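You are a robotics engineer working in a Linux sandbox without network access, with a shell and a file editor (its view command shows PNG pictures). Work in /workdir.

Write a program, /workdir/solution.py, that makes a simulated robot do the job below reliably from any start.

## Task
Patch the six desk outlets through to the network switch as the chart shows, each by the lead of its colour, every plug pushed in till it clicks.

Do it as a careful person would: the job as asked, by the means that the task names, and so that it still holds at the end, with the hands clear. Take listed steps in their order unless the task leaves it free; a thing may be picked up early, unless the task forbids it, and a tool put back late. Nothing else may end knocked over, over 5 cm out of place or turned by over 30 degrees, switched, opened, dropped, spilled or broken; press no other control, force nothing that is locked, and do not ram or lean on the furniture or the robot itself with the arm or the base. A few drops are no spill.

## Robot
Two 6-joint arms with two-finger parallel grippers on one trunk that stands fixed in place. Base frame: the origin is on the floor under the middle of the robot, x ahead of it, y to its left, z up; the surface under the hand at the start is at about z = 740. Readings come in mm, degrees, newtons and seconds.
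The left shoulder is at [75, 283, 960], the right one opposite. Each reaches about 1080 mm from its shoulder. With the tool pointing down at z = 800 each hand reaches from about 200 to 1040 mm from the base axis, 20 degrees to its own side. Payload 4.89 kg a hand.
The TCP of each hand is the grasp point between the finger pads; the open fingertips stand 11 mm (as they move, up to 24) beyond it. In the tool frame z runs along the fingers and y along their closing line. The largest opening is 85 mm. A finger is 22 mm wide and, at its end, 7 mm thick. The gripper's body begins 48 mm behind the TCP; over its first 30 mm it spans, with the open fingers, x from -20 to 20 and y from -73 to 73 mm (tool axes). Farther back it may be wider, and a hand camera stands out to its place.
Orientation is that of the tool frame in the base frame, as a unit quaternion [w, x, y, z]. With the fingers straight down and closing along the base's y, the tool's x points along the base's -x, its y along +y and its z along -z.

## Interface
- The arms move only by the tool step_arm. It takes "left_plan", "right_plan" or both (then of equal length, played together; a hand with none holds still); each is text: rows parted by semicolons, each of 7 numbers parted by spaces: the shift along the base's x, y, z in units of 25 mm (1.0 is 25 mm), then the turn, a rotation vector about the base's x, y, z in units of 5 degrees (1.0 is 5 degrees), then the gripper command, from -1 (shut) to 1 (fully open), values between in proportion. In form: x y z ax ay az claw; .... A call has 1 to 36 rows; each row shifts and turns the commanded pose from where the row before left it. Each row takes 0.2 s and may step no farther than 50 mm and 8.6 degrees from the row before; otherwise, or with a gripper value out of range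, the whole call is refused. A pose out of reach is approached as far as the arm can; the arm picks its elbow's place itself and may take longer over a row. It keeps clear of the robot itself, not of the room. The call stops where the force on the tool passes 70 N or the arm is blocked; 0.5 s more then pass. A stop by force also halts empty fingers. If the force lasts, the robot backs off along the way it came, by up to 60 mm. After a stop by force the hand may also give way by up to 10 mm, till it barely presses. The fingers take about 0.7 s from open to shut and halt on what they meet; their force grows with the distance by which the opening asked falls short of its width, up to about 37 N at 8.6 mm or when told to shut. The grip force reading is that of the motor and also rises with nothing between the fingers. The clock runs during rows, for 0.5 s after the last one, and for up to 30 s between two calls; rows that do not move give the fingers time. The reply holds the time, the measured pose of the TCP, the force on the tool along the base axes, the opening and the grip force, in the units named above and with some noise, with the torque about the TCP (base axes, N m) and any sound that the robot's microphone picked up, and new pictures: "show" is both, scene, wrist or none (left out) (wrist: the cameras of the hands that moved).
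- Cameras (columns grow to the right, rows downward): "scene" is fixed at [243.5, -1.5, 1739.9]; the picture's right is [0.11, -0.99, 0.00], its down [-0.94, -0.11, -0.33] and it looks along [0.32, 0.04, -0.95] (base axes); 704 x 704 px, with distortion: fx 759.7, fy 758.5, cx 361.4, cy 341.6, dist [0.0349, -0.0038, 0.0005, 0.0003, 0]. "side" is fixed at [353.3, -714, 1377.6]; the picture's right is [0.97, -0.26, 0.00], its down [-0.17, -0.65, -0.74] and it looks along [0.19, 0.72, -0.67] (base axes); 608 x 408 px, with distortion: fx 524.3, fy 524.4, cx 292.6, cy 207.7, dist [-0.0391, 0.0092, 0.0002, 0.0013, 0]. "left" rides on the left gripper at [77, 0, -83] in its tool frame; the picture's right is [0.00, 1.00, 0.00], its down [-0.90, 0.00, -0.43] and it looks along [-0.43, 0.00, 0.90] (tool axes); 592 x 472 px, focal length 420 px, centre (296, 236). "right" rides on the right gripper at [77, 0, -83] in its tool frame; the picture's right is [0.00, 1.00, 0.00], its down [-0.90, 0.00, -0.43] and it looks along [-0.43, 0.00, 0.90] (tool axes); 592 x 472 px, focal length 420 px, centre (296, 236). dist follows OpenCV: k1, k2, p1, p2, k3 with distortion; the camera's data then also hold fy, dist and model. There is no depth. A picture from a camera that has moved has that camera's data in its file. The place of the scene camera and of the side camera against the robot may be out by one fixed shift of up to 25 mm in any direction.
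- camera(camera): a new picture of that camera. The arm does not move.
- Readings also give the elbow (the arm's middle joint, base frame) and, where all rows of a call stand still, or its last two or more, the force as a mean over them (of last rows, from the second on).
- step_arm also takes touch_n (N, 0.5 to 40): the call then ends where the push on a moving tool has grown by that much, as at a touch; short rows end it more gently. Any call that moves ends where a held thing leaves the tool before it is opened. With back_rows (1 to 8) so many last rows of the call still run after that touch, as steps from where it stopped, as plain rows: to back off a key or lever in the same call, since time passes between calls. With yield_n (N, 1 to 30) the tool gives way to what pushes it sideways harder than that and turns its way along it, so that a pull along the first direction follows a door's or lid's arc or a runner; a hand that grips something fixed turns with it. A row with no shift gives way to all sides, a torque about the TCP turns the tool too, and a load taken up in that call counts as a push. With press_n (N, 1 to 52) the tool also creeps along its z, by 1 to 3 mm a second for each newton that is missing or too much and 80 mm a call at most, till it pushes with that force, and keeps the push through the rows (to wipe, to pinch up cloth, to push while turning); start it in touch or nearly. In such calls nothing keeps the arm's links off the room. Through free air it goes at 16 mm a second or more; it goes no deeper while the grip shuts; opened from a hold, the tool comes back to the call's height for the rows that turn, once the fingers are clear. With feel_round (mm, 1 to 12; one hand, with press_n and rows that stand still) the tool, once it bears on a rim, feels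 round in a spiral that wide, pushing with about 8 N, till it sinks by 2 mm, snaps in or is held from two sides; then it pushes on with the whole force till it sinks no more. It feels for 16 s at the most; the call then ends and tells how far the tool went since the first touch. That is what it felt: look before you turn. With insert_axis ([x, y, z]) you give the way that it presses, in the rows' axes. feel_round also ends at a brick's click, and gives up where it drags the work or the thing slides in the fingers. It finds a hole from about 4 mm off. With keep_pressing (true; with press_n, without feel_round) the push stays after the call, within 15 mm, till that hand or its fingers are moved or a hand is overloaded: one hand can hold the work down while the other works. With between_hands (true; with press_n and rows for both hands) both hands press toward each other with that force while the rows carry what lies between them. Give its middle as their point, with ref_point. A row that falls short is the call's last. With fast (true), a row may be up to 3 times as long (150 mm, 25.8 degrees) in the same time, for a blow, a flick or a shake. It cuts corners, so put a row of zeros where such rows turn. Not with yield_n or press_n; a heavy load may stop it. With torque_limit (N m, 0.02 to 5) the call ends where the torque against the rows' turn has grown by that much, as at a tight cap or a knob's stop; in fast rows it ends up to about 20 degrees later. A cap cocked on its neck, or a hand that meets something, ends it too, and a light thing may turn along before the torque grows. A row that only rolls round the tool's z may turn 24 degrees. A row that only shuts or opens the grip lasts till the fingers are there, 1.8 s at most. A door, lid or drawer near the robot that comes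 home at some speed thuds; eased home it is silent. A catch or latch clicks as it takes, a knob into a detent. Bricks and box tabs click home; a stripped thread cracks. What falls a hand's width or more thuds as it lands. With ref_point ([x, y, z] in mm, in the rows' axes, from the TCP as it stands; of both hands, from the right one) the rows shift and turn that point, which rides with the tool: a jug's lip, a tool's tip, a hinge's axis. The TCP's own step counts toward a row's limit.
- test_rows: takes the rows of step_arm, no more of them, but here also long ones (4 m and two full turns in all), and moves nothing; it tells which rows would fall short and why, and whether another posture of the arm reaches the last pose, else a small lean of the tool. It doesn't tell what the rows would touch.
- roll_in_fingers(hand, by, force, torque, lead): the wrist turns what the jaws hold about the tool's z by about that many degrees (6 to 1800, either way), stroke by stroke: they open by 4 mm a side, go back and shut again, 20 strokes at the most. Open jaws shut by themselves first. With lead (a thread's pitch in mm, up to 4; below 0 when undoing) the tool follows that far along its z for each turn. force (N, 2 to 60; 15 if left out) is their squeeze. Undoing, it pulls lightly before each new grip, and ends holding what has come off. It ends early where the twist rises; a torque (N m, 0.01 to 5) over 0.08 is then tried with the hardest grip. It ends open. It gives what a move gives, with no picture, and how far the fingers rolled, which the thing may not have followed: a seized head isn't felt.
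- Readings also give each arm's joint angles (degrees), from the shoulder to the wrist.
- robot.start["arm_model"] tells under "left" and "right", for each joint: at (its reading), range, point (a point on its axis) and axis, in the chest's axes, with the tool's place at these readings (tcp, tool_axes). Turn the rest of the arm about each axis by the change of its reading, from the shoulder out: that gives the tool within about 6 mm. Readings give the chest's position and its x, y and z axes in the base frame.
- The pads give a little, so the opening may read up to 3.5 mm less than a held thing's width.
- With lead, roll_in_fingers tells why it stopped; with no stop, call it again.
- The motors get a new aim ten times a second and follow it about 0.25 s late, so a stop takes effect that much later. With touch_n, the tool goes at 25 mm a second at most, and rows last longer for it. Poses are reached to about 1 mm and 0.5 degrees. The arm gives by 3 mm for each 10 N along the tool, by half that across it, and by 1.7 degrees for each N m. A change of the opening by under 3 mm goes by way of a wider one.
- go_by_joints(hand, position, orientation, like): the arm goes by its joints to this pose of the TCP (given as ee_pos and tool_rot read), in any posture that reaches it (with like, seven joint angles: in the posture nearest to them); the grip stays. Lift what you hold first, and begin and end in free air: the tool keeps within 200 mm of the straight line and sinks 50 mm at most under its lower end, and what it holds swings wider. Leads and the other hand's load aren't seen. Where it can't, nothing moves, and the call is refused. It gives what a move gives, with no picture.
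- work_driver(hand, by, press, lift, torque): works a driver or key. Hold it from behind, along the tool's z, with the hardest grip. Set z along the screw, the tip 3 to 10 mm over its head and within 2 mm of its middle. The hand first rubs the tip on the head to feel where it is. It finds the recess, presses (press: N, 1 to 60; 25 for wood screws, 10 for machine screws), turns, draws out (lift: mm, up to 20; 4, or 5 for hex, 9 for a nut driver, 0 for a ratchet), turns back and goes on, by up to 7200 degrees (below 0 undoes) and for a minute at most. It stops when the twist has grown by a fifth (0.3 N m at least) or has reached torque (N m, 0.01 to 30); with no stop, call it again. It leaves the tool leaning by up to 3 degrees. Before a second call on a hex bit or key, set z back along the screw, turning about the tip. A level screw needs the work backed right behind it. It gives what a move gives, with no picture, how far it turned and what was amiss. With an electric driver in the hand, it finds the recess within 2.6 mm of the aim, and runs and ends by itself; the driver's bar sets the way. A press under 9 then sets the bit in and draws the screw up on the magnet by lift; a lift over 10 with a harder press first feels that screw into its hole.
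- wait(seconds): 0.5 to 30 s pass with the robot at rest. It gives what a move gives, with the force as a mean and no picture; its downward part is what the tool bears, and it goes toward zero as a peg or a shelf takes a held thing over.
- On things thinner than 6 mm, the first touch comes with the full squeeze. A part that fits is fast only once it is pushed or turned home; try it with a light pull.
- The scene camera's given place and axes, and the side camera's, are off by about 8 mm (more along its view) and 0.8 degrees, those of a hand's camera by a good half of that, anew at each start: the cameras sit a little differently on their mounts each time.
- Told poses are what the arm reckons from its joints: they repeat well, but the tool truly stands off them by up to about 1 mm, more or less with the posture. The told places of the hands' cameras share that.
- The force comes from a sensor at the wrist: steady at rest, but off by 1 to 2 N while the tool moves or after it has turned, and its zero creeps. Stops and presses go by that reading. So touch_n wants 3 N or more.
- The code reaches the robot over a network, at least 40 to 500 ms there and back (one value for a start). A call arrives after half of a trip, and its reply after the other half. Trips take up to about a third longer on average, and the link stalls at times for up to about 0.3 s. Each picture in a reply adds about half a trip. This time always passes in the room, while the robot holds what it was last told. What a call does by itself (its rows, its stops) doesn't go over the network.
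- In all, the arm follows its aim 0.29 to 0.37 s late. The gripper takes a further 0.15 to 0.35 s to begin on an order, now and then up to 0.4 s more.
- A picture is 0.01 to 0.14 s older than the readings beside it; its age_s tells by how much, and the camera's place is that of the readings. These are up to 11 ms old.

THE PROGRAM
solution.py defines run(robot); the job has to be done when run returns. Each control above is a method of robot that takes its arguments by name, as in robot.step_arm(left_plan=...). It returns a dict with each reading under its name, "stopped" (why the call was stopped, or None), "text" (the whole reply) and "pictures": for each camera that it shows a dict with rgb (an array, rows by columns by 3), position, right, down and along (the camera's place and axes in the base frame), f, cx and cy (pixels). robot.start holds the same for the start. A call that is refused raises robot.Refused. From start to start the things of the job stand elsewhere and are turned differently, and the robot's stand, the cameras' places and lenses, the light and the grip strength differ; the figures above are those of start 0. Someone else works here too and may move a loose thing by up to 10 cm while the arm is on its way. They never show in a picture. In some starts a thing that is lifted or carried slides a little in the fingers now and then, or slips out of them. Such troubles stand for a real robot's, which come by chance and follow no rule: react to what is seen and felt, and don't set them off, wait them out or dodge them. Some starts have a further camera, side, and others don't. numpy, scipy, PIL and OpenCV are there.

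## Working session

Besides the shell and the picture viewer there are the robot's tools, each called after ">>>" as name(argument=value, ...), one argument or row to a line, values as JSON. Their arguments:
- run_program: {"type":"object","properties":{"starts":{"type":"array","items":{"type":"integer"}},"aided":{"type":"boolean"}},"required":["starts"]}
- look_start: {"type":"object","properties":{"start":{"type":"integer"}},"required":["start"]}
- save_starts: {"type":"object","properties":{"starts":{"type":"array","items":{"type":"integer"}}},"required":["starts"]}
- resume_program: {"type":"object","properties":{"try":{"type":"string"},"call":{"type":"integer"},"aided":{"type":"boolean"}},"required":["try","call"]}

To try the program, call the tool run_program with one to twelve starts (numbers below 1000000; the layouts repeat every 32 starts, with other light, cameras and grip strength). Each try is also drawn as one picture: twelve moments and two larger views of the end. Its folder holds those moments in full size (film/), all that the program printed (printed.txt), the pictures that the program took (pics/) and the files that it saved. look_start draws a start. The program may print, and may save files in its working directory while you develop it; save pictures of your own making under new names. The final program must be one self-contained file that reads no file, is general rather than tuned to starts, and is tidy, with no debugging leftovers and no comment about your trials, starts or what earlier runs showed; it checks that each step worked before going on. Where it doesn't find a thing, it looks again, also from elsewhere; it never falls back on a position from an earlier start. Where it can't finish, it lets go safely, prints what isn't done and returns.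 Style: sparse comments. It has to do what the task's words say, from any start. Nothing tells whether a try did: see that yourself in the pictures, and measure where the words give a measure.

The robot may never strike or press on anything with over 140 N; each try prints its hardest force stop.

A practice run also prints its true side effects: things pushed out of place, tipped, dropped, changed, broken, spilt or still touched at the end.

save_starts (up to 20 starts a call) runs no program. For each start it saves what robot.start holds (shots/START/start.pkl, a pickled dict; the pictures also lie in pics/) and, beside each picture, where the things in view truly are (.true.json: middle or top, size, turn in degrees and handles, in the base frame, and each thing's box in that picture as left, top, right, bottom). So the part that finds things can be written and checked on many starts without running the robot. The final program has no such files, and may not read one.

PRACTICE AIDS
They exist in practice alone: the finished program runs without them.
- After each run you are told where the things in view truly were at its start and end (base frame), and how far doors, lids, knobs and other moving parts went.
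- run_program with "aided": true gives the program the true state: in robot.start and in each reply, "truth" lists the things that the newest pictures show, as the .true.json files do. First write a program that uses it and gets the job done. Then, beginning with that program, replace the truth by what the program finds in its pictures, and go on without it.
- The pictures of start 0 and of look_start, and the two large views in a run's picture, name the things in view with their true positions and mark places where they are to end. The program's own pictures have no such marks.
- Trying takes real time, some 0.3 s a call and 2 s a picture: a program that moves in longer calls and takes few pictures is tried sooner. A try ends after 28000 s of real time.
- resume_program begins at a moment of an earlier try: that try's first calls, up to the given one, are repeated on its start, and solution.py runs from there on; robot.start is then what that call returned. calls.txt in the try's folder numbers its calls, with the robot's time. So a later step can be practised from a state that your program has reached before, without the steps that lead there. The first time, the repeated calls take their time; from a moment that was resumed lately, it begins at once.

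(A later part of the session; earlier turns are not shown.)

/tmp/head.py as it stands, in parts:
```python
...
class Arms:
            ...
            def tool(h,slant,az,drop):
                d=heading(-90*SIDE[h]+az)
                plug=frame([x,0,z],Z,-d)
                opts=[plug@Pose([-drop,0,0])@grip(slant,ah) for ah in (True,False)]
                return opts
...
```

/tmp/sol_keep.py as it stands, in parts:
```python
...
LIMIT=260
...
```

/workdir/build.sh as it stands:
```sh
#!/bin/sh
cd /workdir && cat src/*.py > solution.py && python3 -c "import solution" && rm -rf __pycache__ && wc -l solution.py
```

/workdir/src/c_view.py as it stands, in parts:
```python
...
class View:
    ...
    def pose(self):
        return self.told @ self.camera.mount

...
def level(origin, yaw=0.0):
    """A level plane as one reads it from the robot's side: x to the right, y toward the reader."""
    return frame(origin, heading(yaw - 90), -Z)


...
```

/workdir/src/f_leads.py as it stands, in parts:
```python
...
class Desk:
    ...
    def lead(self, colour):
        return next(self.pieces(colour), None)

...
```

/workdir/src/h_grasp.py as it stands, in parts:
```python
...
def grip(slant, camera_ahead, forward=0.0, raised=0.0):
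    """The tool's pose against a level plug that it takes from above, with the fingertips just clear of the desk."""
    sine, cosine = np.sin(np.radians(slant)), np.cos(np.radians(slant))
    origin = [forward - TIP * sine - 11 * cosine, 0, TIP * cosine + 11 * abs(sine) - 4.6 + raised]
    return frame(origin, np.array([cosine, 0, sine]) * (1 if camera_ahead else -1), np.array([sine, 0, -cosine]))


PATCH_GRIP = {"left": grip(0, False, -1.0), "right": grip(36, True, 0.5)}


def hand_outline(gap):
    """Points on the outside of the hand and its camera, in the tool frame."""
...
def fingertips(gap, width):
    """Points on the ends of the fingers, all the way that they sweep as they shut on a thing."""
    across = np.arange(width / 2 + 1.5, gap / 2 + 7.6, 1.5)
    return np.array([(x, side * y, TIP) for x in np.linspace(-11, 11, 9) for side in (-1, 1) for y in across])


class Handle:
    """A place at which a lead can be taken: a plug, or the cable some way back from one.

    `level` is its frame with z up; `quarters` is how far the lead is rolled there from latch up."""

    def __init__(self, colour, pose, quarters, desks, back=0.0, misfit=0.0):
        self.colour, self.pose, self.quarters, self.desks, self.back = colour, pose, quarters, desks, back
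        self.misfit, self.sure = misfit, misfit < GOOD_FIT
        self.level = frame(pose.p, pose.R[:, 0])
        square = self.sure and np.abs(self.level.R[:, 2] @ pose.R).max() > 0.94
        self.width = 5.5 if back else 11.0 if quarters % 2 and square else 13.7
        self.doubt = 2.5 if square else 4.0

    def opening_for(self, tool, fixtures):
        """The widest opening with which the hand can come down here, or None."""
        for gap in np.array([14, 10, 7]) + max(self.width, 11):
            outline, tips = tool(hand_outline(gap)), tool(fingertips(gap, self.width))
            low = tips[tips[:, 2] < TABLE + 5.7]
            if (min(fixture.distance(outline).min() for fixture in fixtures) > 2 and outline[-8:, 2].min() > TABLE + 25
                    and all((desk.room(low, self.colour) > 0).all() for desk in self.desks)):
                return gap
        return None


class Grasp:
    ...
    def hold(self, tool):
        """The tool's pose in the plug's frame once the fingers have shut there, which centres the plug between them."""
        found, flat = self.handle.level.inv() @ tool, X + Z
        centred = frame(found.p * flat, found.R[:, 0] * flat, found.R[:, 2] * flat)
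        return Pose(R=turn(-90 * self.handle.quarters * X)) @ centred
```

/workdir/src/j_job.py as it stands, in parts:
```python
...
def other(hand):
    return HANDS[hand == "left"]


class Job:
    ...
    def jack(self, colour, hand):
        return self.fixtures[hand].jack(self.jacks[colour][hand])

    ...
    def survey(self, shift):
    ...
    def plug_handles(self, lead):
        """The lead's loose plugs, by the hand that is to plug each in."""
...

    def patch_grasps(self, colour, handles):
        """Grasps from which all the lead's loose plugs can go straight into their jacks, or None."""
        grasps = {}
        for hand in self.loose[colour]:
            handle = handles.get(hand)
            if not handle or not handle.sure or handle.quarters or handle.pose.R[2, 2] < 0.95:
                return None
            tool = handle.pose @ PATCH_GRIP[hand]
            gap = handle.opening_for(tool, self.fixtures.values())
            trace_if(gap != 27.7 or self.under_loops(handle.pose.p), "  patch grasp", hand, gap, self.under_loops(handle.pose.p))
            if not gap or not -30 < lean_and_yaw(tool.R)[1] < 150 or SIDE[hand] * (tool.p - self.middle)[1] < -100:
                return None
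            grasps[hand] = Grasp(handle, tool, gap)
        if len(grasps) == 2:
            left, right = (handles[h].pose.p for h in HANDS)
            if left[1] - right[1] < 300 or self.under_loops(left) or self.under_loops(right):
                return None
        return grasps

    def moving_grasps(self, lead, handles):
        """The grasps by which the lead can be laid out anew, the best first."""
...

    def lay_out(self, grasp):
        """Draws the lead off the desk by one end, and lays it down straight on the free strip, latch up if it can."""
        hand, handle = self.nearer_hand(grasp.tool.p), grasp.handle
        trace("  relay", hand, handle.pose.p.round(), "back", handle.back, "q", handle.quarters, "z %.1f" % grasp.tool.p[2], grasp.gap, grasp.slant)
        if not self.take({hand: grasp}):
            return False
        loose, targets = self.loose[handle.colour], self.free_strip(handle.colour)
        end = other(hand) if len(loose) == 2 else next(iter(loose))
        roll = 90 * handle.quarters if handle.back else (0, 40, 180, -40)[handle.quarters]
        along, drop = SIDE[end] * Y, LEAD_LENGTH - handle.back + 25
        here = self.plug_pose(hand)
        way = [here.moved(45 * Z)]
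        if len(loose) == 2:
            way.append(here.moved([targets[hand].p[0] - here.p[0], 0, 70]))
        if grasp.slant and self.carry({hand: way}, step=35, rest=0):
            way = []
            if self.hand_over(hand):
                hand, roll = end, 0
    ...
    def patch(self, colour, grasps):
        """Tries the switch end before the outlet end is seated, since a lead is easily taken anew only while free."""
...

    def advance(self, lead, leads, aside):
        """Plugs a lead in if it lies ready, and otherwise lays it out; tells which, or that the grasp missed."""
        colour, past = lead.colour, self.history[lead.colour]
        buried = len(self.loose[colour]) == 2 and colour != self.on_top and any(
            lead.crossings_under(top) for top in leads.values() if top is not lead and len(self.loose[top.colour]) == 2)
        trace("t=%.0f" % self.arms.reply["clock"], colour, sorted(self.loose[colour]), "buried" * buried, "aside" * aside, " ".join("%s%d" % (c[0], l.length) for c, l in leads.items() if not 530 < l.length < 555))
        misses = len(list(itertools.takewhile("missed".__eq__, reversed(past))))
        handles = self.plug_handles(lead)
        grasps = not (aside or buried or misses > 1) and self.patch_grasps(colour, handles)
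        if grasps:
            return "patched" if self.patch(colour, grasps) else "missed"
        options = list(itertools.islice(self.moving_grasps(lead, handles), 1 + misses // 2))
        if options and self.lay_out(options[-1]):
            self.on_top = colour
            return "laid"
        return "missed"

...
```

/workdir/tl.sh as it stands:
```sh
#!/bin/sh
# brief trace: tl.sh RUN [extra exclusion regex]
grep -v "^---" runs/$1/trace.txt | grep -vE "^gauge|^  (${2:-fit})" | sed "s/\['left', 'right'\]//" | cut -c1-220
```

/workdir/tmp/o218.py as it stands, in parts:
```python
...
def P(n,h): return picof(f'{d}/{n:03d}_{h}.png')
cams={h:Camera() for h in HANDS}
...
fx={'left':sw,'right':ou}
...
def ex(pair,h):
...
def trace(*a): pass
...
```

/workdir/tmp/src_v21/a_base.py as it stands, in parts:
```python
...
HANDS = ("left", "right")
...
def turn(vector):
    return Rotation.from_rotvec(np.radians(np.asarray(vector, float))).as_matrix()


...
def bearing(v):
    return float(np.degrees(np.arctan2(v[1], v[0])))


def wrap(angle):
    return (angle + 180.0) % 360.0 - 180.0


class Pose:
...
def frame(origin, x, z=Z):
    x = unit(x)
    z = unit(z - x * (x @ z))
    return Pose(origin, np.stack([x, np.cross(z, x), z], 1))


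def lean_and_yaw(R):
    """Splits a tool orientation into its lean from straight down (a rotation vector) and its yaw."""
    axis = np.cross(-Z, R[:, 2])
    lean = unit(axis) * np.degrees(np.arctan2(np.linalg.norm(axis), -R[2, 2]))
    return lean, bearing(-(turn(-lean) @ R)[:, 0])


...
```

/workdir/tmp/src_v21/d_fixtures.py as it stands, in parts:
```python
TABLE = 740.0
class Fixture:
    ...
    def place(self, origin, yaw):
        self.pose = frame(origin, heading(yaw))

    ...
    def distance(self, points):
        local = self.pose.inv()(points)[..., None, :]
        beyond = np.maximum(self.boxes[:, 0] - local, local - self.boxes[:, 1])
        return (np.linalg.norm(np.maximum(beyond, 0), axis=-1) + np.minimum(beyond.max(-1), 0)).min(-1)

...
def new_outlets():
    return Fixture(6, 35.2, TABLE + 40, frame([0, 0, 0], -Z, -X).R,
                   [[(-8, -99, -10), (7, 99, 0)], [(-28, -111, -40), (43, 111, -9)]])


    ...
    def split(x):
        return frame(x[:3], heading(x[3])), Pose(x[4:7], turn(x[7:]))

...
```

```bash
cd /workdir && rm -rf tmp/src_042 && cp -r src tmp/src_042 && python3 - <<'E'
def sub(f,a,b):
    s=open(f).read(); assert s.count(a)==1,(f,a,s.count(a)); open(f,'w').write(s.replace(a,b))
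sub('src/h_grasp.py','''        self.level = frame(pose.p, pose.R[:, 0])
''','''        self.ready = self.sure and not quarters and pose.R[2, 2] > 0.95
        self.roll = np.degrees(np.arctan2(pose.R[2, 1], pose.R[2, 2]))
        self.level = frame(pose.p, pose.R[:, 0])
''')
j='src/j_job.py'
sub(j,'''            if not handle or not handle.sure or handle.quarters or handle.pose.R[2, 2] < 0.95:
''','''            if not handle or not handle.ready:
''')
sub(j,'''    def lay_out(self, grasp):
        """Draws the lead off the desk by one end, and lays it down straight on the free strip, latch up if it can."""
''','''    def lay_out(self, grasp, in_place=False):
        """Draws the lead off the desk by one end, and lays it down straight on the free strip, latch up if it can.

        In place, only the end that is held is lifted and righted."""
''')
sub(j,'''        end = other(hand) if len(loose) == 2 else next(iter(loose))
        roll = 90 * handle.quarters if handle.back else (0, 40, 180, -40)[handle.quarters]
''','''        end = hand if in_place else other(hand) if len(loose) == 2 else next(iter(loose))
        roll = 90 * handle.quarters - (0 if handle.back or handle.quarters == 2 else np.clip(handle.roll, -50, 50))
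''')
sub(j,'''    def advance(self, lead, leads, aside):
        """Plugs a lead in if it lies ready, and otherwise lays it out; tells which, or that the grasp missed."""
''','''    def righting_grasp(self, lead, handles):
        """A grasp of the one plug that still lies rolled after the lead was laid out twice, as a twisted lead's does."""
        rolled = {end: handle for end, handle in handles.items() if not handle.ready}
        if (lead.colour == self.on_top and self.history[lead.colour][-2:] in (["laid", "laid"], ["laid", "righted"])
                and len(handles) == 2 and [handle.quarters != 2 for handle in rolled.values()] == [True]):
            return next((grasp for grasp in self.moving_grasps(lead, rolled) if not grasp.handle.back), None)
        return None

    def advance(self, lead, leads, aside):
        """Plugs a lead in if it lies ready, or else rights it or lays it out; tells which, or that the grasp missed."""
''')
sub(j,'''        options = list(itertools.islice(self.moving_grasps(lead, handles), 1 + misses // 2))
''','''        righting = self.righting_grasp(lead, handles)
        if righting:
            return "righted" if self.lay_out(righting, in_place=True) else "missed"
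        options = list(itertools.islice(self.moving_grasps(lead, handles), 1 + misses // 2))
''')
sub(j,'''"back", handle.back, "q", handle.quarters,''','''"back", handle.back, "q", handle.quarters, "roll %.0f" % handle.roll, "IN PLACE" * in_place,''')
E
cat >> tmp/o218.py <<'E'
E
python3 - <<'E'
import re
src=open('/workdir/tmp/o218.py').read().split('def ex(')[0]
exec(src)
st={'mount':{h:(c.mount.p.tolist(),c.mount.R.tolist(),c.cast.tolist()) for h,c in cams.items()},'fix':{h:(f.pose.p.tolist(),float(f.yaw)) for h,f in fx.items()}}
open('/workdir/src/z_exq.py','w').write('''RESUME=%r
def trace_begin(job):
    np.set_printoptions(precision=2,suppress=True,linewidth=200)
    for h in HANDS:
        p,R,c=RESUME['mount'][h]; job.cameras[h].mount=Pose(p,R); job.cameras[h].cast=np.float32(c)
        job.fixtures[h].place(np.array(RESUME['fix'][h][0]),RESUME['fix'][h][1])
    job.jacks={c:{'left':p-1,'right':o} for o,(c,p) in enumerate([('red',3),('yellow',1),('green',6),('blue',4),('orange',8),('purple',5)])}
    job.loose={c:set(HANDS) if c=='green' else set() for c in job.jacks}
    job.history['green']=['laid','laid']; job.on_top='green'
    job.find_fixtures=lambda:True; job.read_chart=lambda n:True
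    global LIMIT; LIMIT=job.arms.reply['clock']+420
    trace('jacks',job.jack('green','left').p,job.jack('green','right').p)
'''%st)
print(fx['left'].jack(5).p,fx['right'].jack(2).p)
E
sed -n '560,625p' runs/043_start218/calls.txt | tr '\n' ';' | sed 's/ s step_arm/A/g; s/ s test_rows/t/g'; grep -n "def place" -A8 src/d_fixtures.py; ./build.sh
```

```text
True True
gauge [754.8  74.8 786.1   0.1   1.1  -0.5   5.9   0.1   0.4  -0. ] 39
True
gauge [ 783.9 -234.1  779.8   -0.1    6.7   -0.    -7.3   -0.     0.1    0.1] 30
True
[754.89  35.78 786.11] [ 783.96 -216.54  779.76]
560 1255.6A;561 1255.9t;562 1260.0A;563 1260.7t;564 1263.8A;565 1266.3t;566 1270.3A;567 1271.0t;568 1273.5A;569 1275.1t;570 1279.9A;571 1282.4A;572 1284.8A;573 1285.3t;574 1293.6A;575 1294.0t;576 1298.0A;577 1300.1A;578 1301.7A;579 1304.0A;580 1304.4t;581 1307.3A;582 1307.6t;583 1311.7A;584 1312.5t;585 1315.7A;586 1318.6t;587 1322.7A;588 1323.6t;589 1326.0A;590 1329.8t;591 1336.7A;592 1339.2A;593 1342.0A;594 1342.4t;595 1350.6A;596 1351.0t;597 1355.1A;598 1357.0A;599 1358.4A;600 1360.7A;601 1361.0t;602 1363.9A;603 1364.3t;604 1368.7A;605 1369.5t;606 1372.5A;607 1375.2t;608 1379.3A;609 1380.0t;610 1382.5A;611 1384.3t;612 1389.3A;613 1391.7A;614 1394.4A;615 1394.8t;616 1403.1A;617 1403.5t;618 1407.6A;619 1409.4A;620 1410.9A;621 1413.3A;622 1413.7t;623 1416.5A;624 1416.9t;625 1421.2A;14:    def place(self, origin, yaw):
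15-        self.pose = frame(origin, heading(yaw))
16-
17-    @property
18-    def yaw(self):
19-        return bearing(self.pose.R[:, 0])
20-
21-    def jack(self, index, pose=None):
22-        return (pose or self.pose) @ Pose([0, ((self.count - 1) / 2 - index) * self.pitch, 0], self.facing)
1442 solution.py
```

```bash
cd /workdir && mv src/z_exq.py src/z_expresume.py && LC_ALL=C ./build.sh && tail -12 solution.py | cut -c1-150
```

```text
1442 solution.py
RESUME={'mount': {'left': ([1.1475848984991843, -0.5474582195560813, 5.936060158431277], [[0.9999782660005289, 0.00014458225271909452, 0.0065914052028
def trace_begin(job):
    np.set_printoptions(precision=2,suppress=True,linewidth=200)
    for h in HANDS:
        p,R,c=RESUME['mount'][h]; job.cameras[h].mount=Pose(p,R); job.cameras[h].cast=np.float32(c)
        job.fixtures[h].place(np.array(RESUME['fix'][h][0]),RESUME['fix'][h][1])
    job.jacks={c:{'left':p-1,'right':o} for o,(c,p) in enumerate([('red',3),('yellow',1),('green',6),('blue',4),('orange',8),('purple',5)])}
    job.loose={c:set(HANDS) if c=='green' else set() for c in job.jacks}
    job.history['green']=['laid','laid']; job.on_top='green'
    job.find_fixtures=lambda:True; job.read_chart=lambda n:True
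    global LIMIT; LIMIT=job.arms.reply['clock']+420
    trace('jacks',job.jack('green','left').p,job.jack('green','right').p)
```

>>> resume_program(
  try="043_start218",
  call=579,
)

```text
start 218: the program ran to its end; ended at 1756 s after 179 calls; force stops 0; side effects: none; picture: runs/044_start218/film.png
truly, at the start (base frame, mm): patch lead middle [582.0, -140.0, 743.0]; patch plug middle [622.0, 122.0, 745.0], turned 171.0 degrees; patch plug middle [539.0, -400.0, 745.0], turned -3.0 degrees; patch lead middle [520.0, -111.0, 743.0]; patch plug middle [534.0, 153.0, 745.0], turned 176.0 degrees; patch plug middle [503.0, -375.0, 745.0], turned -3.0 degrees; patch lead middle [736.0, -106.0, 744.0]; patch plug middle [719.0, 156.0, 745.0], turned -167.0 degrees; patch plug middle [727.0, -370.0, 745.0], turned -1.0 degrees; patch lead middle [614.0, -81.0, 745.0]; patch plug middle [596.0, 181.0, 746.0], turned -173.0 degrees; patch plug middle [611.0, -345.0, 745.0], turned 2.0 degrees; patch lead middle [751.0, -17.0, 747.0]; patch plug middle [758.0, 247.0, 745.0], turned -177.0 degrees; patch plug middle [760.0, -277.0, 777.0], turned 10.0 degrees; patch lead middle [560.0, -144.0, 746.0]
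truly, at the end (base frame, mm): patch lead middle [690.0, -11.0, 789.0]; patch plug middle [783.0, -147.0, 787.0], turned -90.0 degrees; patch plug middle [747.0, 114.0, 787.0], turned 88.0 degrees; patch lead middle [710.0, -9.0, 802.0]; patch plug middle [784.0, -182.0, 787.0], turned -90.0 degrees; patch plug middle [747.0, 166.0, 787.0], turned 90.0 degrees; patch lead middle [501.0, -91.0, 745.0]; patch plug middle [499.0, 171.0, 746.0], turned 177.0 degrees; patch plug middle [492.0, -337.0, 749.0], turned 24.0 degrees; patch lead middle [705.0, -81.0, 799.0]; patch plug middle [784.0, -253.0, 787.0], turned -90.0 degrees; patch plug middle [747.0, 88.0, 787.0], turned 88.0 degrees; patch lead middle [693.0, -149.0, 789.0]; patch plug middle [747.0, -16.0, 788.0], turned 90.0 degrees; patch plug middle [783.0, -288.0, 787.0], turned -89.0 degrees; patch lead middle [710.0, -126.0, 806.0]
END t=1756 {'snap': 0, 'pop': 0} {'green': {'left', 'right'}}
```

```bash
cd /workdir && ./tl.sh 044_start218 xxx; ls runs/044_start218 runs/044_start218/pics | grep -v json | tr '\n' ' '
```

```text
jacks [754.89  35.78 786.11] [ 783.96 -216.54  779.76]
t=1313 green    
  fit green [500.5 185.3 745.2  91.    1.7  -6.2] [14, 91, 60, 93]
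  fit green [ 502.7 -323.   747.8  -23.3    0.    43.8] [149, 107, 95, 98] 0 30
  relay right [ 503. -323.  748.] back 0.0 q 0 roll 44 IN PLACE z 767.2 27.7 0
  at [ 0.2 -0.4  0.2]
  shut [(15.6, 39.0)]
t=1361 green    
  fit green [501.5 180.1 744.9  86.8   1.5  -0.6] [15, 91, 62, 97]
  fit green [ 499.  -340.7  748.4  -54.2    8.1   44. ] [145, 105, 94, 91] 0 30
  relay right [ 499. -341.  748.] back 0.0 q 0 roll 44 IN PLACE z 768.7 27.7 0
  at [-0.2  0.3  0.1]
  shut [(15.6, 39.7)]
t=1408 green    
  fit green [501.  177.  744.6  86.8   0.8  -0.8] [13, 89, 61, 94]
  fit green [ 496.6 -343.5  748.3  -55.5    8.3   43.5] [148, 106, 96, 92] 0 31
  relay left [501. 177. 745.] back 0.0 q 0 roll 0  z 764.8 27.7 0
  at [ 0.2 -0.  -0.1]
  shut [(13.6, 40.0)]
t=1464 green    
  fit green [530.9 177.2 746.6 133.3   9.7 -24.1] [140, 62, 64, 66]
  fit green [ 498.5 -343.5  745.7  -90.1    2.6   -0.2] [13, 94, 68, 99]
  relay right [ 499. -344.  745.] back 0.0 q 0 roll 0  z 764.8 27.7 0
  at [ 0.  -0.4  0. ]
  shut [(13.6, 39.7)]
t=1517 green    
  fit green [501.1 185.2 745.2  90.5   1.6  -0.4] [14, 87, 60, 92]
  fit green [ 504.7 -336.6  748.4  -42.1    7.1   39. ] [27, 100, 70, 110]
  relay right [ 505. -337.  748.] back 0.0 q 0 roll 39 IN PLACE z 768.6 27.7 0
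  at [ 0.8  0.8 -0.4]
  shut [(15.6, 40.0)]
t=1563 green    
  fit green [501.  177.3 744.3  86.9   0.8  -1.3] [17, 92, 63, 97]
  fit green [ 493.7 -342.4  748.1  -54.3    4.7   45.7] [160, 95, 113, 96] 0 41
  relay right [ 494. -342.  748.] back 0.0 q 0 roll 46 IN PLACE z 768.1 27.7 0
  at [ 0.1 -0.6  0.8]
  shut [(15.6, 39.6)]
t=1609 green    
  fit green [500.4 175.3 745.3  86.1   1.4  -0.6] [14, 92, 62, 97]
  fit green [ 499.5 -345.4  749.   -55.7    8.2   44. ] [148, 105, 97, 90] 0 32
  relay left [500. 175. 745.] back 0.0 q 0 roll 0  z 764.8 27.7 0
  at [-0.1  0.5 -0.2]
  shut [(13.6, 40.1)]
t=1666 green    
  fit green [571.2 174.  745.9 125.7   9.3 -25.1] [135, 60, 65, 66]
  fit green [ 499.2 -343.6  745.4  -90.9    3.    -0.2] [13, 92, 66, 96]
  relay right [ 499. -344.  745.] back 0.0 q 0 roll 0  z 764.8 27.7 0
  at [0.1 0.1 0.4]
  shut [(13.6, 40.2)]
t=1718 green    
  fit green [500.4 184.9 744.7  90.3   1.7  -1.3] [14, 91, 63, 97]
  fit green [ 494.6 -337.2  748.1  -45.3    5.6   37.6] [122, 90, 82, 144] 0 35
  relay right [ 495. -337.  748.] back 0.0 q 0 roll 38 IN PLACE z 768.2 27.7 0
  at [ 0.6  0.8 -0.9]
  shut [(15.6, 39.7)]
END t=1756 {'snap': 0, 'pop': 0} {'green': {'left', 'right'}}
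runs/044_start218: calls.txt desk004.jpg desk023.jpg desk042.jpg desk063.jpg desk084.jpg desk103.jpg desk122.jpg desk143.jpg desk164.jpg film film.png log.pkl pics printed.txt solution.py trace.txt  runs/044_start218/pics: 641_left.png 641_right.png 643_left.png 643_right.png 645_left.png 645_right.png 647_left.png 647_right.png 661_left.png 661_right.png 663_left.png 663_right.png 665_left.png 665_right.png 667_left.png 667_right.png 680_left.png 680_right.png 682_left.png 682_right.png 684_left.png 684_right.png 687_left.png 687_right.png 702_left.png 702_right.png 704_left.png 704_right.png 706_left.png 706_right.png 708_left.png 708_right.png 724_left.png 724_right.png 726_left.png 726_right.png 728_left.png 728_right.png 730_left.png 730_right.png 743_left.png 743_right.png 745_left.png 745_right.png 747_left.png 747_right.png 749_left.png 749_right.png 763_left.png 763_right.png 765_left.png 765_right.png 767_left.png 767_right.png 769_left.png 769_right.png 784_left.png 784_right.png 787_left.png 787_right.png 789_left.png 789_right.png 791_left.png 791_right.png 806_left.png 806_right.png 808_left.png 808_right.png 810_left.png 810_right.png 812_left.png 812_right.png 
```

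```bash
cd /workdir && python3 - <<'E'
import cv2,numpy as np
d='runs/044_start218/pics'; e='runs/043_start218/pics'
t=[]
for f in [f'{d}/645_right.png',f'{d}/647_right.png',f'{d}/665_right.png',f'{d}/667_right.png',f'{d}/706_left.png',f'{d}/708_left.png',f'{e}/203_left.png',f'{e}/208_left.png',f'{e}/242_right.png']:
    im=cv2.imread(f)[116:356,136:456]; im=np.clip(cv2.resize(im,None,fx=1.3,fy=1.3,interpolation=cv2.INTER_CUBIC)*1.4,0,255).astype(np.uint8)
    cv2.putText(im,f[5:8]+' '+f.split('/')[-1],(2,14),0,0.5,(255,255,255),1); t.append(im)
cv2.imwrite('tmp/b.png',np.vstack([np.hstack(t[i:i+3]) for i in (0,3,6)]))
E
```

```text
(no output)
```

View /workdir/tmp/b.png

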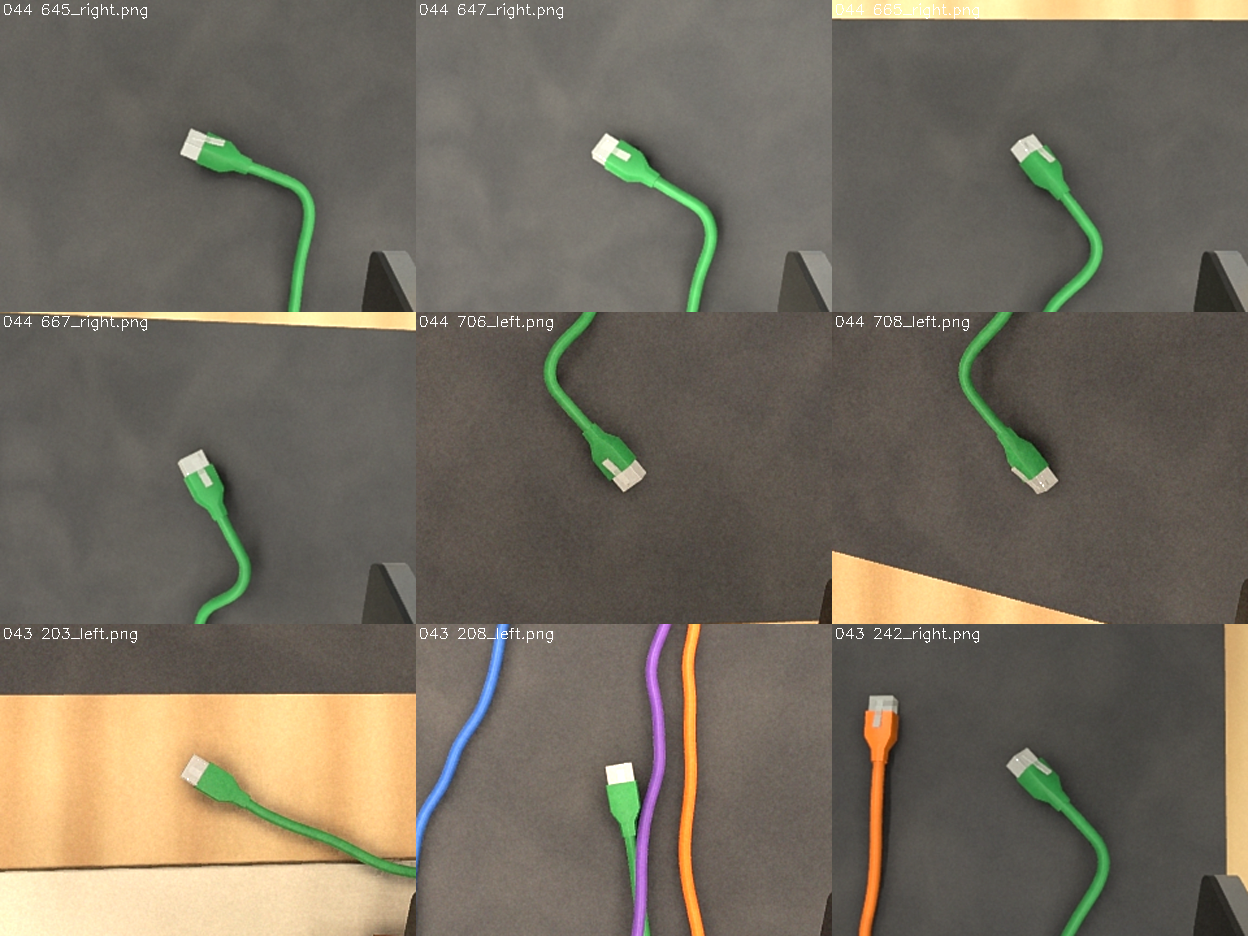

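```bash
cd /workdir && sed -n '165,225p' runs/043_start218/calls.txt | tr '\n' ';' | sed 's/ s step_arm/A/g; s/ s test_rows/t/g'; echo; cat > tmp/p218.py <<'E'
exec(open('/workdir/tmp/o218.py').read().split('def ex(')[0])
class R: 
    start={h+k:v for h in HANDS for k,v in (('_tool_rot',[0,0,1,0]),('_ee_pos',[0,0,0]))}
job=Job(R); job.cameras=cams; job.switch,job.outlets,job.fixtures=sw,ou,fx
job.jacks={c:{'left':p-1,'right':o} for o,(c,p) in enumerate([('red',3),('yellow',1),('green',6),('blue',4),('orange',8),('purple',5)])}
job.loose={c:set() if c in('red','yellow') else set(HANDS) for c in job.jacks}
seq=iter([199,201,203,206,208,210])
def look(ways,gaps=None):
    n=next(seq); return {h:View(P(n,h),cams[h]) for h in ways}
job.look=look
import os; os.chdir('/tmp')
def trace(*a): print(*a)
leads=job.survey(0); l=leads['green']; print(l.length,{h:p and p.p.round() for h,p in l.plugs.items()})
hs=job.plug_handles(l)
for g in itertools.islice(job.moving_grasps(l,hs),4): print(g.handle.pose.p,'back',g.handle.back,'q',g.handle.quarters,'slant',g.slant,g.tool.p,lean_and_yaw(g.tool.R))
E
mv src/z_expresume.py tmp/; python3 tmp/p218.py; ls /tmp/desk*.jpg; python3 - <<'E'
import cv2,numpy as np,glob
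a=cv2.imread(sorted(glob.glob('/tmp/desk*.jpg'))[0]); b=cv2.imread('/workdir/runs/043_start218/film/05_413s.png')
b=cv2.resize(b,None,fx=a.shape[0]/b.shape[0],fy=a.shape[0]/b.shape[0]); im=np.hstack([a,b]); cv2.imwrite('/workdir/tmp/b.png',cv2.resize(im,None,fx=0.8,fy=0.8))
E
```

```text
165 361.1t;166 364.2A;167 366.4t;168 370.5A;169 371.2t;170 373.7A;171 374.6t;172 377.2A;173 378.0t;174 380.4A;175 381.3t;176 385.1A;177 387.5A;178 390.1A;179 390.6t;180 392.9A;181 393.4t;182 401.0A;183 401.4t;184 407.5A;185 409.9A;186 412.5A;187 415.0A;188 415.4t;189 421.6A;190 421.9t;191 430.1A;192 431.4A;193 433.2A;194 434.7A;195 437.2A;196 437.7t;197 440.6A;198 441.0t;199 445.5A;200 446.2t;201 449.3A;202 452.0t;203 456.0A;204 456.8t;205 459.2A;206 461.9t;207 468.8A;208 471.3A;209 473.8A;210 474.2t;211 482.4A;212 482.8t;213 487.4A;214 489.3A;215 490.8A;216 493.0A;217 493.4t;218 496.2A;219 496.6t;220 501.0A;221 501.8t;222 504.9A;223 507.3t;224 511.4A;225 512.1t;
True True
gauge [754.8  74.8 786.1   0.1   1.1  -0.5   5.9   0.1   0.4  -0. ] 39
True
gauge [ 783.9 -234.1  779.8   -0.1    6.7   -0.    -7.3   -0.     0.1    0.1] 30
True
542.0 {'left': array([633., 290., 744.]), 'right': array([482.,  18., 744.])}
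  fit green [634.6 288.6 745.3 -31.4  -1.1   4.1] [93, 54, 29, 48]
  fit green [480.4  19.2 746.1 -79.5  -5.   -2.2] [72, 47, 17, 50]
[480.14  19.49 745.4 ] back 0.0 q 2 slant 45 [477.39  35.81 770.75] (array([-44.37,  -7.49,   0.  ]), 99.57710401626947)
[634.51 288.58 745.4 ] back 0.0 q 2 slant 0 [627.69 292.76 764.8 ] (array([ 0., -0.,  0.]), -31.484222505602144)
[480.14  19.49 745.4 ] back 0.0 q 2 slant 0 [478.81  27.38 770.  ] (array([ 0., -0.,  0.]), 99.57710401626949)
[634.51 288.58 745.4 ] back 0.0 q 2 slant 0 [627.69 292.76 768.3 ] (array([ 0., -0.,  0.]), -31.484222505602144)
/tmp/desk000.jpg
```

View /workdir/tmp/b.png

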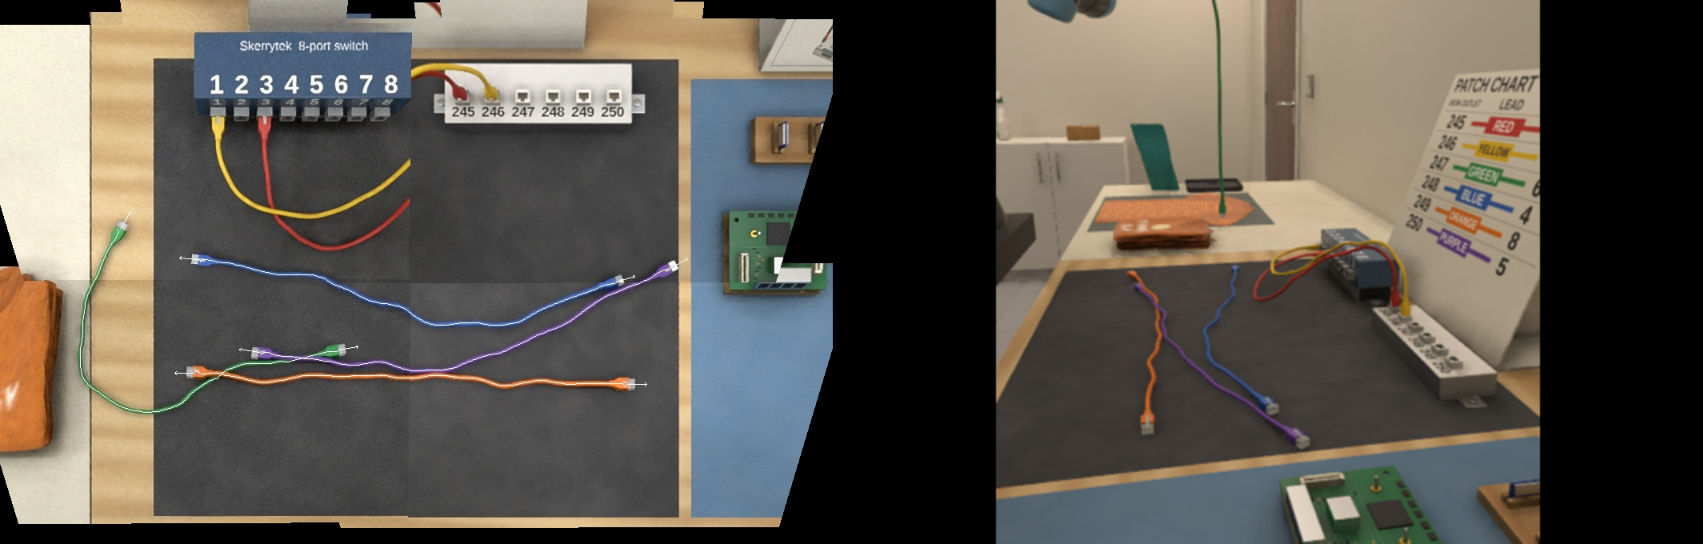

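```bash
cd /workdir && python3 - <<'E'
import glob,re
for f in sorted(glob.glob('/workdir/runs/0[234]*_*/trace.txt')):
    L=open(f).read().splitlines()
    for i,l in enumerate(L):
        if l.startswith('  passed'):
            rel=[k for k in L[max(0,i-8):i] if 'relay' in k]
            nxt=[k for k in L[i+1:i+12] if k.startswith('  fit')][:2]
            print(f.split('/')[-2],l[8:75],'|',rel[-1][8:38] if rel else '','|',' '.join(re.sub(r'\s+',' ',k[6:].split('] [')[0]) for k in nxt))
E
```

```text
022_start46  3.6 [ 0.7  0.1 -0.3] | left [492. 237. 745.] back 0.0 | orange [502.5 239.3 746. 90.3 1. -1.1 orange [ 521.6 -281.1 746. -117.9 2.7 0.3
023_start46  13.7 [-1.  -1.5  0.7] [ 0.8   0.08 -0.45] | left [492. 237. 745.] back 0.0 | orange [535.1 220.5 747.1 41.9 -5.2 15.6 orange [ 661. -258.4 745.1 -82.5 1.4 1.7
024_start46  13.7 [-1.5 -1.5  0.2] [ 0.52 -0.17  0.11] | left [492. 237. 745.] back 0.0 | orange [473.2 151. 745.2 33.5 -0.6 1.9 orange [ 503.1 -294.9 746.6 -79.8 -2.7 7.3
026_start51  13.7 [-6.1 -1.7  2.7] [ 0.03 -0.04  0.23] | left [580. 301. 745.] back 0.0 | blue [488.9 259.6 744.9 52.4 -0.3 1.6 blue [ 498.6 -244.8 745.9 -90.8 -0.6 0.5
027_start62  13.5 [-0.7 -3.9  3.8] [ 0.27 -0.04  0.21] | left [620. 374. 745.] back 0.0 | purple [430.5 279.3 745. 62.7 0.9 0.9 purple [ 448.8 -240.6 745.9 -92.9 0.3 -0.7
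029_start110  13.7 [-3.4 -1.7 -3.6] [-0.01  0.65  0.34] | left [435.   6. 745.] back 0.0 | orange [498.6 202.4 746.2 62.7 0.7 -1.7 orange [ 498.1 -318.2 745. -92.5 -1.2 0.9
029_start122  13.6 [ 4.6  1.3 -7.8] [-0.7  -0.06 -0.63] | left [372. 196. 745.] back 0.0 | green [334.5 191.5 745.3 95.9 -1.5 0.5 green [ 362.5 -346.7 745.4 -96.6 -2. -1.5
029_start83  13.7 [-2.3  4.5  1.2] [0.21 0.36 0.19] | left [581. 301. 745.] back 0.0 | blue [489.3 261.9 744.2 53.1 -0.6 2.2 blue [ 500.3 -244.3 745.7 -89.8 -0.1 3.1
029_start90  13.5 [-0.4 -3.8 -1.1] [ 0.01  0.   -0.21] | left [367. 219. 745.] back 0.0 | green [365.8 218.3 744.7 91.8 1.1 1.6 green [ 377.8 -319. 744.9 -96.2 -0.8 -0.7
030_start72  13.7 [0.8 2.8 3. ] [ 0.34  0.21 -1.31] | left [319.  30. 745.] back 0.0 | purple [454. 219.5 745. 61.8 0.8 1.1 purple [ 446.9 -295.6 746.2 -95.2 -1.3 -0.3
036_start90  13.5 [-0.4 -2.7 -1.3] [ 0.74  0.06 -0.09] | left [517. 220. 745.] back 0.0 | green [377.6 210.2 746.7 81.2 2.2 -14.6 green [ 377.2 -318.4 746.6 -98.4 -2.4 9.8
041_start83  13.7 [-2.1  5.1  1.2] [ 0.17  0.49 -0.29] | left [581. 302. 745.] back 0.0 | blue [491.1 258.2 745.2 50.1 -0.4 1.4 blue [ 499.4 -243.1 745.3 -89.3 -0.1 2.6
```

```bash
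cd /workdir && cp tmp/src_042/*.py src/ && cp tmp/z_expresume.py src/ && python3 - <<'E'
def sub(f,a,b):
    s=open(f).read(); assert s.count(a)==1,(f,a,s.count(a)); open(f,'w').write(s.replace(a,b))
g='src/h_grasp.py'
sub(g,'''PATCH_GRIP = {"left": grip(0, False, -1.0), "right": grip(36, True, 0.5)}
''','''PATCH_GRIP = {"left": grip(0, False, -1.0), "right": grip(36, True, 0.5)}
EDGE_GRIP = grip(27, True, 0.5, -2.3)
''')
sub(g,'''    `level` is its frame with z up; `quarters` is how far the lead is rolled there from latch up."""
''','''    `level` is its frame with z up; `quarters` is how far the lead is rolled there from latch up.
    `roll` is the same in degrees once the fingers have shut, which square a plug unless it stands on an edge."""
''')
sub(g,'''        self.doubt = 2.5 if square else 4.0
''','''        self.doubt = 2.5 if square else 4.0
        self.roll = wrap(90 * quarters) if square or not self.sure else bearing(pose.R[2, :0:-1])
        self.ready = self.sure and not quarters and pose.R[2, 2] > 0.95
        self.on_edge = 0 < abs(self.roll) < 60 and abs(pose.R[2, 0]) < 0.25
''')
sub(g,'''turn(-90 * self.handle.quarters * X)''','''turn(-self.handle.roll * X)''')
j='src/j_job.py'
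sub(j,'''    def patch_grasps(self, colour, handles):
        """Grasps from which all the lead's loose plugs can go straight into their jacks, or None."""
''','''    def patch_grasps(self, colour, handles, kinked):
        """Grasps from which all the lead's loose plugs can go straight into their jacks, or None.

        A kinked lead's plug won't lie flat; at the outlets there is room to turn the hand by its roll."""
''')
sub(j,'''            if not handle or not handle.sure or handle.quarters or handle.pose.R[2, 2] < 0.95:
                return None
            tool = handle.pose @ PATCH_GRIP[hand]
''','''            if not handle or not (handle.ready or kinked and hand == "right" and handle.on_edge):
                return None
            tool = handle.pose @ PATCH_GRIP[hand] if handle.ready else handle.level @ EDGE_GRIP
''')
sub(j,'''        roll = 90 * handle.quarters if handle.back else (0, 40, 180, -40)[handle.quarters]
''','''        roll = handle.roll - (0 if handle.back or handle.quarters == 2 else np.clip(handle.roll, -50, 50))
''')
sub(j,'''        handles = self.plug_handles(lead)
        grasps = not (aside or buried or misses > 1) and self.patch_grasps(colour, handles)
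        if grasps:
            return "patched" if self.patch(colour, grasps) else "missed"
''','''        handles, kinked = self.plug_handles(lead), past.count("laid") > 2
        grasps = not (aside or buried or misses > 1) and self.patch_grasps(colour, handles, kinked)
        if grasps:
            return "patched" if self.patch(colour, grasps) else "missed"
        if kinked and not misses:
            handles = {end: handle for end, handle in handles.items() if handle.on_edge} or handles
''')
sub(j,'''"back", handle.back, "q", handle.quarters,''','''"back", handle.back, "q", handle.quarters, "roll %.0f" % handle.roll,''')
sub('src/z_expresume.py',"['laid','laid']","['laid','laid','laid']")
sub('src/z_expresume.py',"+420","+200")
E
LC_ALL=C ./build.sh; cat src/d_fixtures.py | sed -n 1,60p; python3 - <<'E'
exec(open('/workdir/dev.py').read())
ou=new_outlets(); ou.place(np.array([783.9,-234.1,779.8]),0); jack=ou.jack(2)
print(jack.R.round(2))
for roll in (0,44,-44):
    h=Handle('green',Pose([500,-340,748.3],turn(-55*Z)@turn(8*Y)@turn(roll*X)),0,[],misfit=10)
    tool=h.level@EDGE_GRIP; hold=Grasp(h,tool,20).hold(tool); t=jack@hold
    print(h.roll,h.on_edge,h.ready,lean_and_yaw(tool.R),tool(fingertips(27.7,13.7))[:,2].min().round(1),t.p,lean_and_yaw(t.R),t(hand_outline(16))[:,2].min().round(),ou.distance(t(hand_outline(16))).min().round(1))
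E
```

```text
1436 solution.py


TABLE = 740.0


class Fixture:
    """A box with a row of jacks. Its frame is in the middle of the jacks' faces, x away from the robot, z up."""

    def __init__(self, count, pitch, height, facing, boxes):
        self.count, self.pitch, self.height, self.facing = count, pitch, height, facing
        self.boxes = np.array(boxes, float)
        self.pose = None

    def place(self, origin, yaw):
        self.pose = frame(origin, heading(yaw))

    @property
    def yaw(self):
        return bearing(self.pose.R[:, 0])

    def jack(self, index, pose=None):
        return (pose or self.pose) @ Pose([0, ((self.count - 1) / 2 - index) * self.pitch, 0], self.facing)

    def distance(self, points):
        local = self.pose.inv()(points)[..., None, :]
        beyond = np.maximum(self.boxes[:, 0] - local, local - self.boxes[:, 1])
        return (np.linalg.norm(np.maximum(beyond, 0), axis=-1) + np.minimum(beyond.max(-1), 0)).min(-1)

    def hides(self, eye, points):
        """Which points lie behind the fixture's body."""
        eye, points = self.pose.inv()(eye), self.pose.inv()(points)
        low, high = ((side - eye) / (points - eye + 1e-9) for side in self.boxes[-1])
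        return np.minimum(low, high).max(-1) < np.minimum(np.maximum(low, high).min(-1), 1)


def new_switch():
    return Fixture(8, 26.0, TABLE + 46, np.eye(3), [[(0, -100, -8), (10, 100, 9)], [(9, -113, -46), (78, 113, 28)]])


def new_outlets():
    return Fixture(6, 35.2, TABLE + 40, frame([0, 0, 0], -Z, -X).R,
                   [[(-8, -99, -10), (7, 99, 0)], [(-28, -111, -40), (43, 111, -9)]])


def find_switch(switch, views):
    """Looks for the row of white port numbers on the switch's blue top."""
    sheet = Sheet(level([0, 0, switch.height + 25]), (-450, 300), (-1000, -550), 1.0)
    shares = np.linspace(0, 1, switch.count)[:, None]
    for view in views:
        image = sheet.draw([view])
        hsv, red = hsv_of(image), cv2.GaussianBlur(image[..., 0], (0, 0), 0.7)
        blue = (np.abs(wrap(hsv[..., 0] - 211)) < 14) & (hsv[..., 1] > 0.22)
        top = cv2.morphologyEx(blue.astype(np.uint8), cv2.MORPH_CLOSE, disc(21)) > 0
        ground, peak = cv2.morphologyEx(red, cv2.MORPH_OPEN, disc(11)), cv2.dilate(red * top, disc(15))
        boxes, _, _ = blobs(top & (red > 1.5 * ground) & (red > 0.4 * ground + 0.6 * peak))
        boxes = boxes[(boxes[:, 3] > 12) & (boxes[:, 3] < 25) & (boxes[:, 2] > 4) & (boxes[:, 2] < 20)]
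        marks = sheet.point(boxes[:, :2] + (boxes[:, 2:] - 1) / 2)
        for first, last in itertools.permutations(marks, 2):
            if first[1] > last[1] and abs(np.linalg.norm(last - first) / switch.pitch - switch.count + 1) < 0.5:
                if (cKDTree(marks).query(first + shares * (last - first))[0] < 4).sum() >= switch.count - 1:
[[ 0.  0. -1.]
 [ 0. -1.  0.]
 [-1.  0.  0.]]
0.0 False True (array([-15.56, -10.9 ,   0.  ]), 125.00000000000001) 744.1 [ 764.42 -216.5   800.  ] (array([  0., -63.,   0.]), -0.0) 753.0 -0.5
44.0 True False (array([-15.56, -10.9 ,   0.  ]), 125.00000000000001) 744.1 [ 769.89 -230.03  800.  ] (array([ 43.76, -45.32,   0.  ]), 43.99999999999999) 753.0 -0.5
-44.0 True False (array([-15.56, -10.9 ,   0.  ]), 125.00000000000001) 744.1 [ 769.89 -202.97  800.  ] (array([-43.76, -45.32,   0.  ]), -43.99999999999999) 753.0 -0.5
```

```bash
cd /workdir && python3 - <<'E'
def sub(f,a,b):
    s=open(f).read(); assert s.count(a)==1,(f,a,s.count(a)); open(f,'w').write(s.replace(a,b))
sub('src/h_grasp.py','''EDGE_GRIP = grip(27, True, 0.5, -2.3)
''','')
sub('src/j_job.py','''            tool = handle.pose @ PATCH_GRIP[hand] if handle.ready else handle.level @ EDGE_GRIP
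''','''            lowered = handle.level @ Pose((TABLE + 5.6 - handle.pose([-17, 0, 0])[2]) * Z)
            tool = (handle.pose if handle.ready else lowered) @ PATCH_GRIP[hand]
''')
E
LC_ALL=C ./build.sh
```

```text
1436 solution.py
```

>>> resume_program(
  try="043_start218",
  call=579,
)

```text
start 218: the program ran to its end; ended at 1522 s after 96 calls; force stops 0; side effects: none; picture: runs/045_start218/film.png
truly, at the start (base frame, mm): patch lead middle [582.0, -140.0, 743.0]; patch plug middle [622.0, 122.0, 745.0], turned 171.0 degrees; patch plug middle [539.0, -400.0, 745.0], turned -3.0 degrees; patch lead middle [520.0, -111.0, 743.0]; patch plug middle [534.0, 153.0, 745.0], turned 176.0 degrees; patch plug middle [503.0, -375.0, 745.0], turned -3.0 degrees; patch lead middle [736.0, -106.0, 744.0]; patch plug middle [719.0, 156.0, 745.0], turned -167.0 degrees; patch plug middle [727.0, -370.0, 745.0], turned -1.0 degrees; patch lead middle [614.0, -81.0, 745.0]; patch plug middle [596.0, 181.0, 746.0], turned -173.0 degrees; patch plug middle [611.0, -345.0, 745.0], turned 2.0 degrees; patch lead middle [751.0, -17.0, 747.0]; patch plug middle [758.0, 247.0, 745.0], turned -177.0 degrees; patch plug middle [760.0, -277.0, 777.0], turned 10.0 degrees; patch lead middle [560.0, -144.0, 746.0]
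truly, at the end (base frame, mm): patch lead middle [692.0, -10.0, 786.0]; patch plug middle [783.0, -147.0, 787.0], turned -90.0 degrees; patch plug middle [747.0, 114.0, 787.0], turned 88.0 degrees; patch lead middle [709.0, -8.0, 799.0]; patch plug middle [784.0, -182.0, 787.0], turned -90.0 degrees; patch plug middle [747.0, 166.0, 787.0], turned 90.0 degrees; patch lead middle [762.0, -92.0, 819.0]; patch plug middle [747.0, 36.0, 787.0], turned 90.0 degrees; patch plug middle [784.0, -217.0, 788.0], turned -88.0 degrees; patch lead middle [705.0, -94.0, 770.0]; patch plug middle [784.0, -255.0, 788.0], turned -89.0 degrees; patch plug middle [747.0, 88.0, 787.0], turned 88.0 degrees; patch lead middle [680.0, -170.0, 770.0]; patch plug middle [747.0, -16.0, 788.0], turned 90.0 degrees; patch plug middle [783.0, -289.0, 788.0], turned -90.0 degrees; patch lead middle [707.0, -124.0, 789.0]
All six leads are patched, and every plug has clicked in.
END t=1522 {'snap': 2, 'pop': 0} {}
```

```bash
cd /workdir && ./tl.sh 045_start218 xxx
```

```text
jacks [754.89  35.78 786.11] [ 783.96 -216.54  779.76]
t=1313 green    
  fit green [500.5 185.4 745.3  91.    1.8  -6.5] [15, 94, 64, 96]
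  fit green [ 502.6 -323.1  747.7  -23.5   -0.    44. ] [146, 104, 92, 96] 0 29
  relay right [ 503. -323.  748.] back 0.0 q 0 roll 44 z 767.1 27.7 0
  at [-0.4  0.6  0.3]
  shut [(15.1, 39.9)]
t=1368 green    
  fit green [497.8 190.5 747.7 137.6  -1.8 -38.3] [112, 29, 69, 78]
  fit green [ 470.1 -309.3  745.1  -88.1    1.3   -0.3] [14, 93, 67, 97]
  relay left [498. 190. 748.] back 0.0 q 1 roll 52 z 766.8 27.7 0
  at [-0.   0.   0.2]
  shut [(15.1, 40.2)]
  ! test 34 left hand would fall short: row 22, 23 (row 22: joint 3 at its end (1 is at the shoulder); short by 5.0 mm and 1.0 degrees; another posture of the arm
  ! test 36 left hand would fall short: row 30, 31, 32, 33, 34, 35, 36 (row 30: joint 3 at its end (1 is at the shoulder); short by 8.0 mm and 0.0 degrees; no cle
  ! call 40 stopped in row 20 (left hand): the force on the tool changed by as much as was asked; the commanded pose now lies on the row's line, as far along as the tool got []
t=1427 green    g526
  fit green [515.9 250.5 744.9  97.9   1.3  -0.6] [17, 87, 63, 94]
  fit green [ 512.1 -198.7  748.1  -63.6    7.6  -38.5] [134, 92, 84, 82] 1 33
  at [-0.2 -0.2  0. ] [0.1 0.2 0.2]
  shut [(13.6, 39.5), (15.1, 39.3)]
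  in hand [-0.2 -0.4 -0.2 -0.4 -0.1] 34
  in hand [-0.1  0.4  0.2  0.5 -0.7] 42
  push left -6.7:4(1,0) -6.2:10(3,1) -4.9:12(2,2) entered
  push right -9.3:5(0,-0) -7.6:6(2,-1) -6.9:10(1,2) -5.7:14(1,2) -4.9:18(1,3) -4.6:22(1,3) -1.6:22(1,3) click
  seated green right [-1.4  0.6 -0.2] [-30.  -2.  -0.]
  push left -7.1:4(1,1) -6.1:9(3,2) -4.8:13(2,2) -3.8:17(2,4) -0.8:15(2,3) click
  seated green left [-0.7 -0.1  1.2] [-14.   3.   4.]
  jack red left [1. 1. 1.]
  jack red right [1. 1. 1.]
  jack yellow left [1. 1. 1.]
  jack yellow right [1. 1. 1.]
  jack green left [1. 1. 1.]
  jack green right [1.   0.75 1.  ]
  jack blue left [1. 1. 1.]
  jack blue right [0.75 0.5  1.  ]
  jack orange left [1. 1. 1.]
  jack orange right [1.   0.94 1.  ]
  jack purple left [1. 1. 1.]
  jack purple right [1. 1. 1.]
END t=1522 {'snap': 2, 'pop': 0} {}
```

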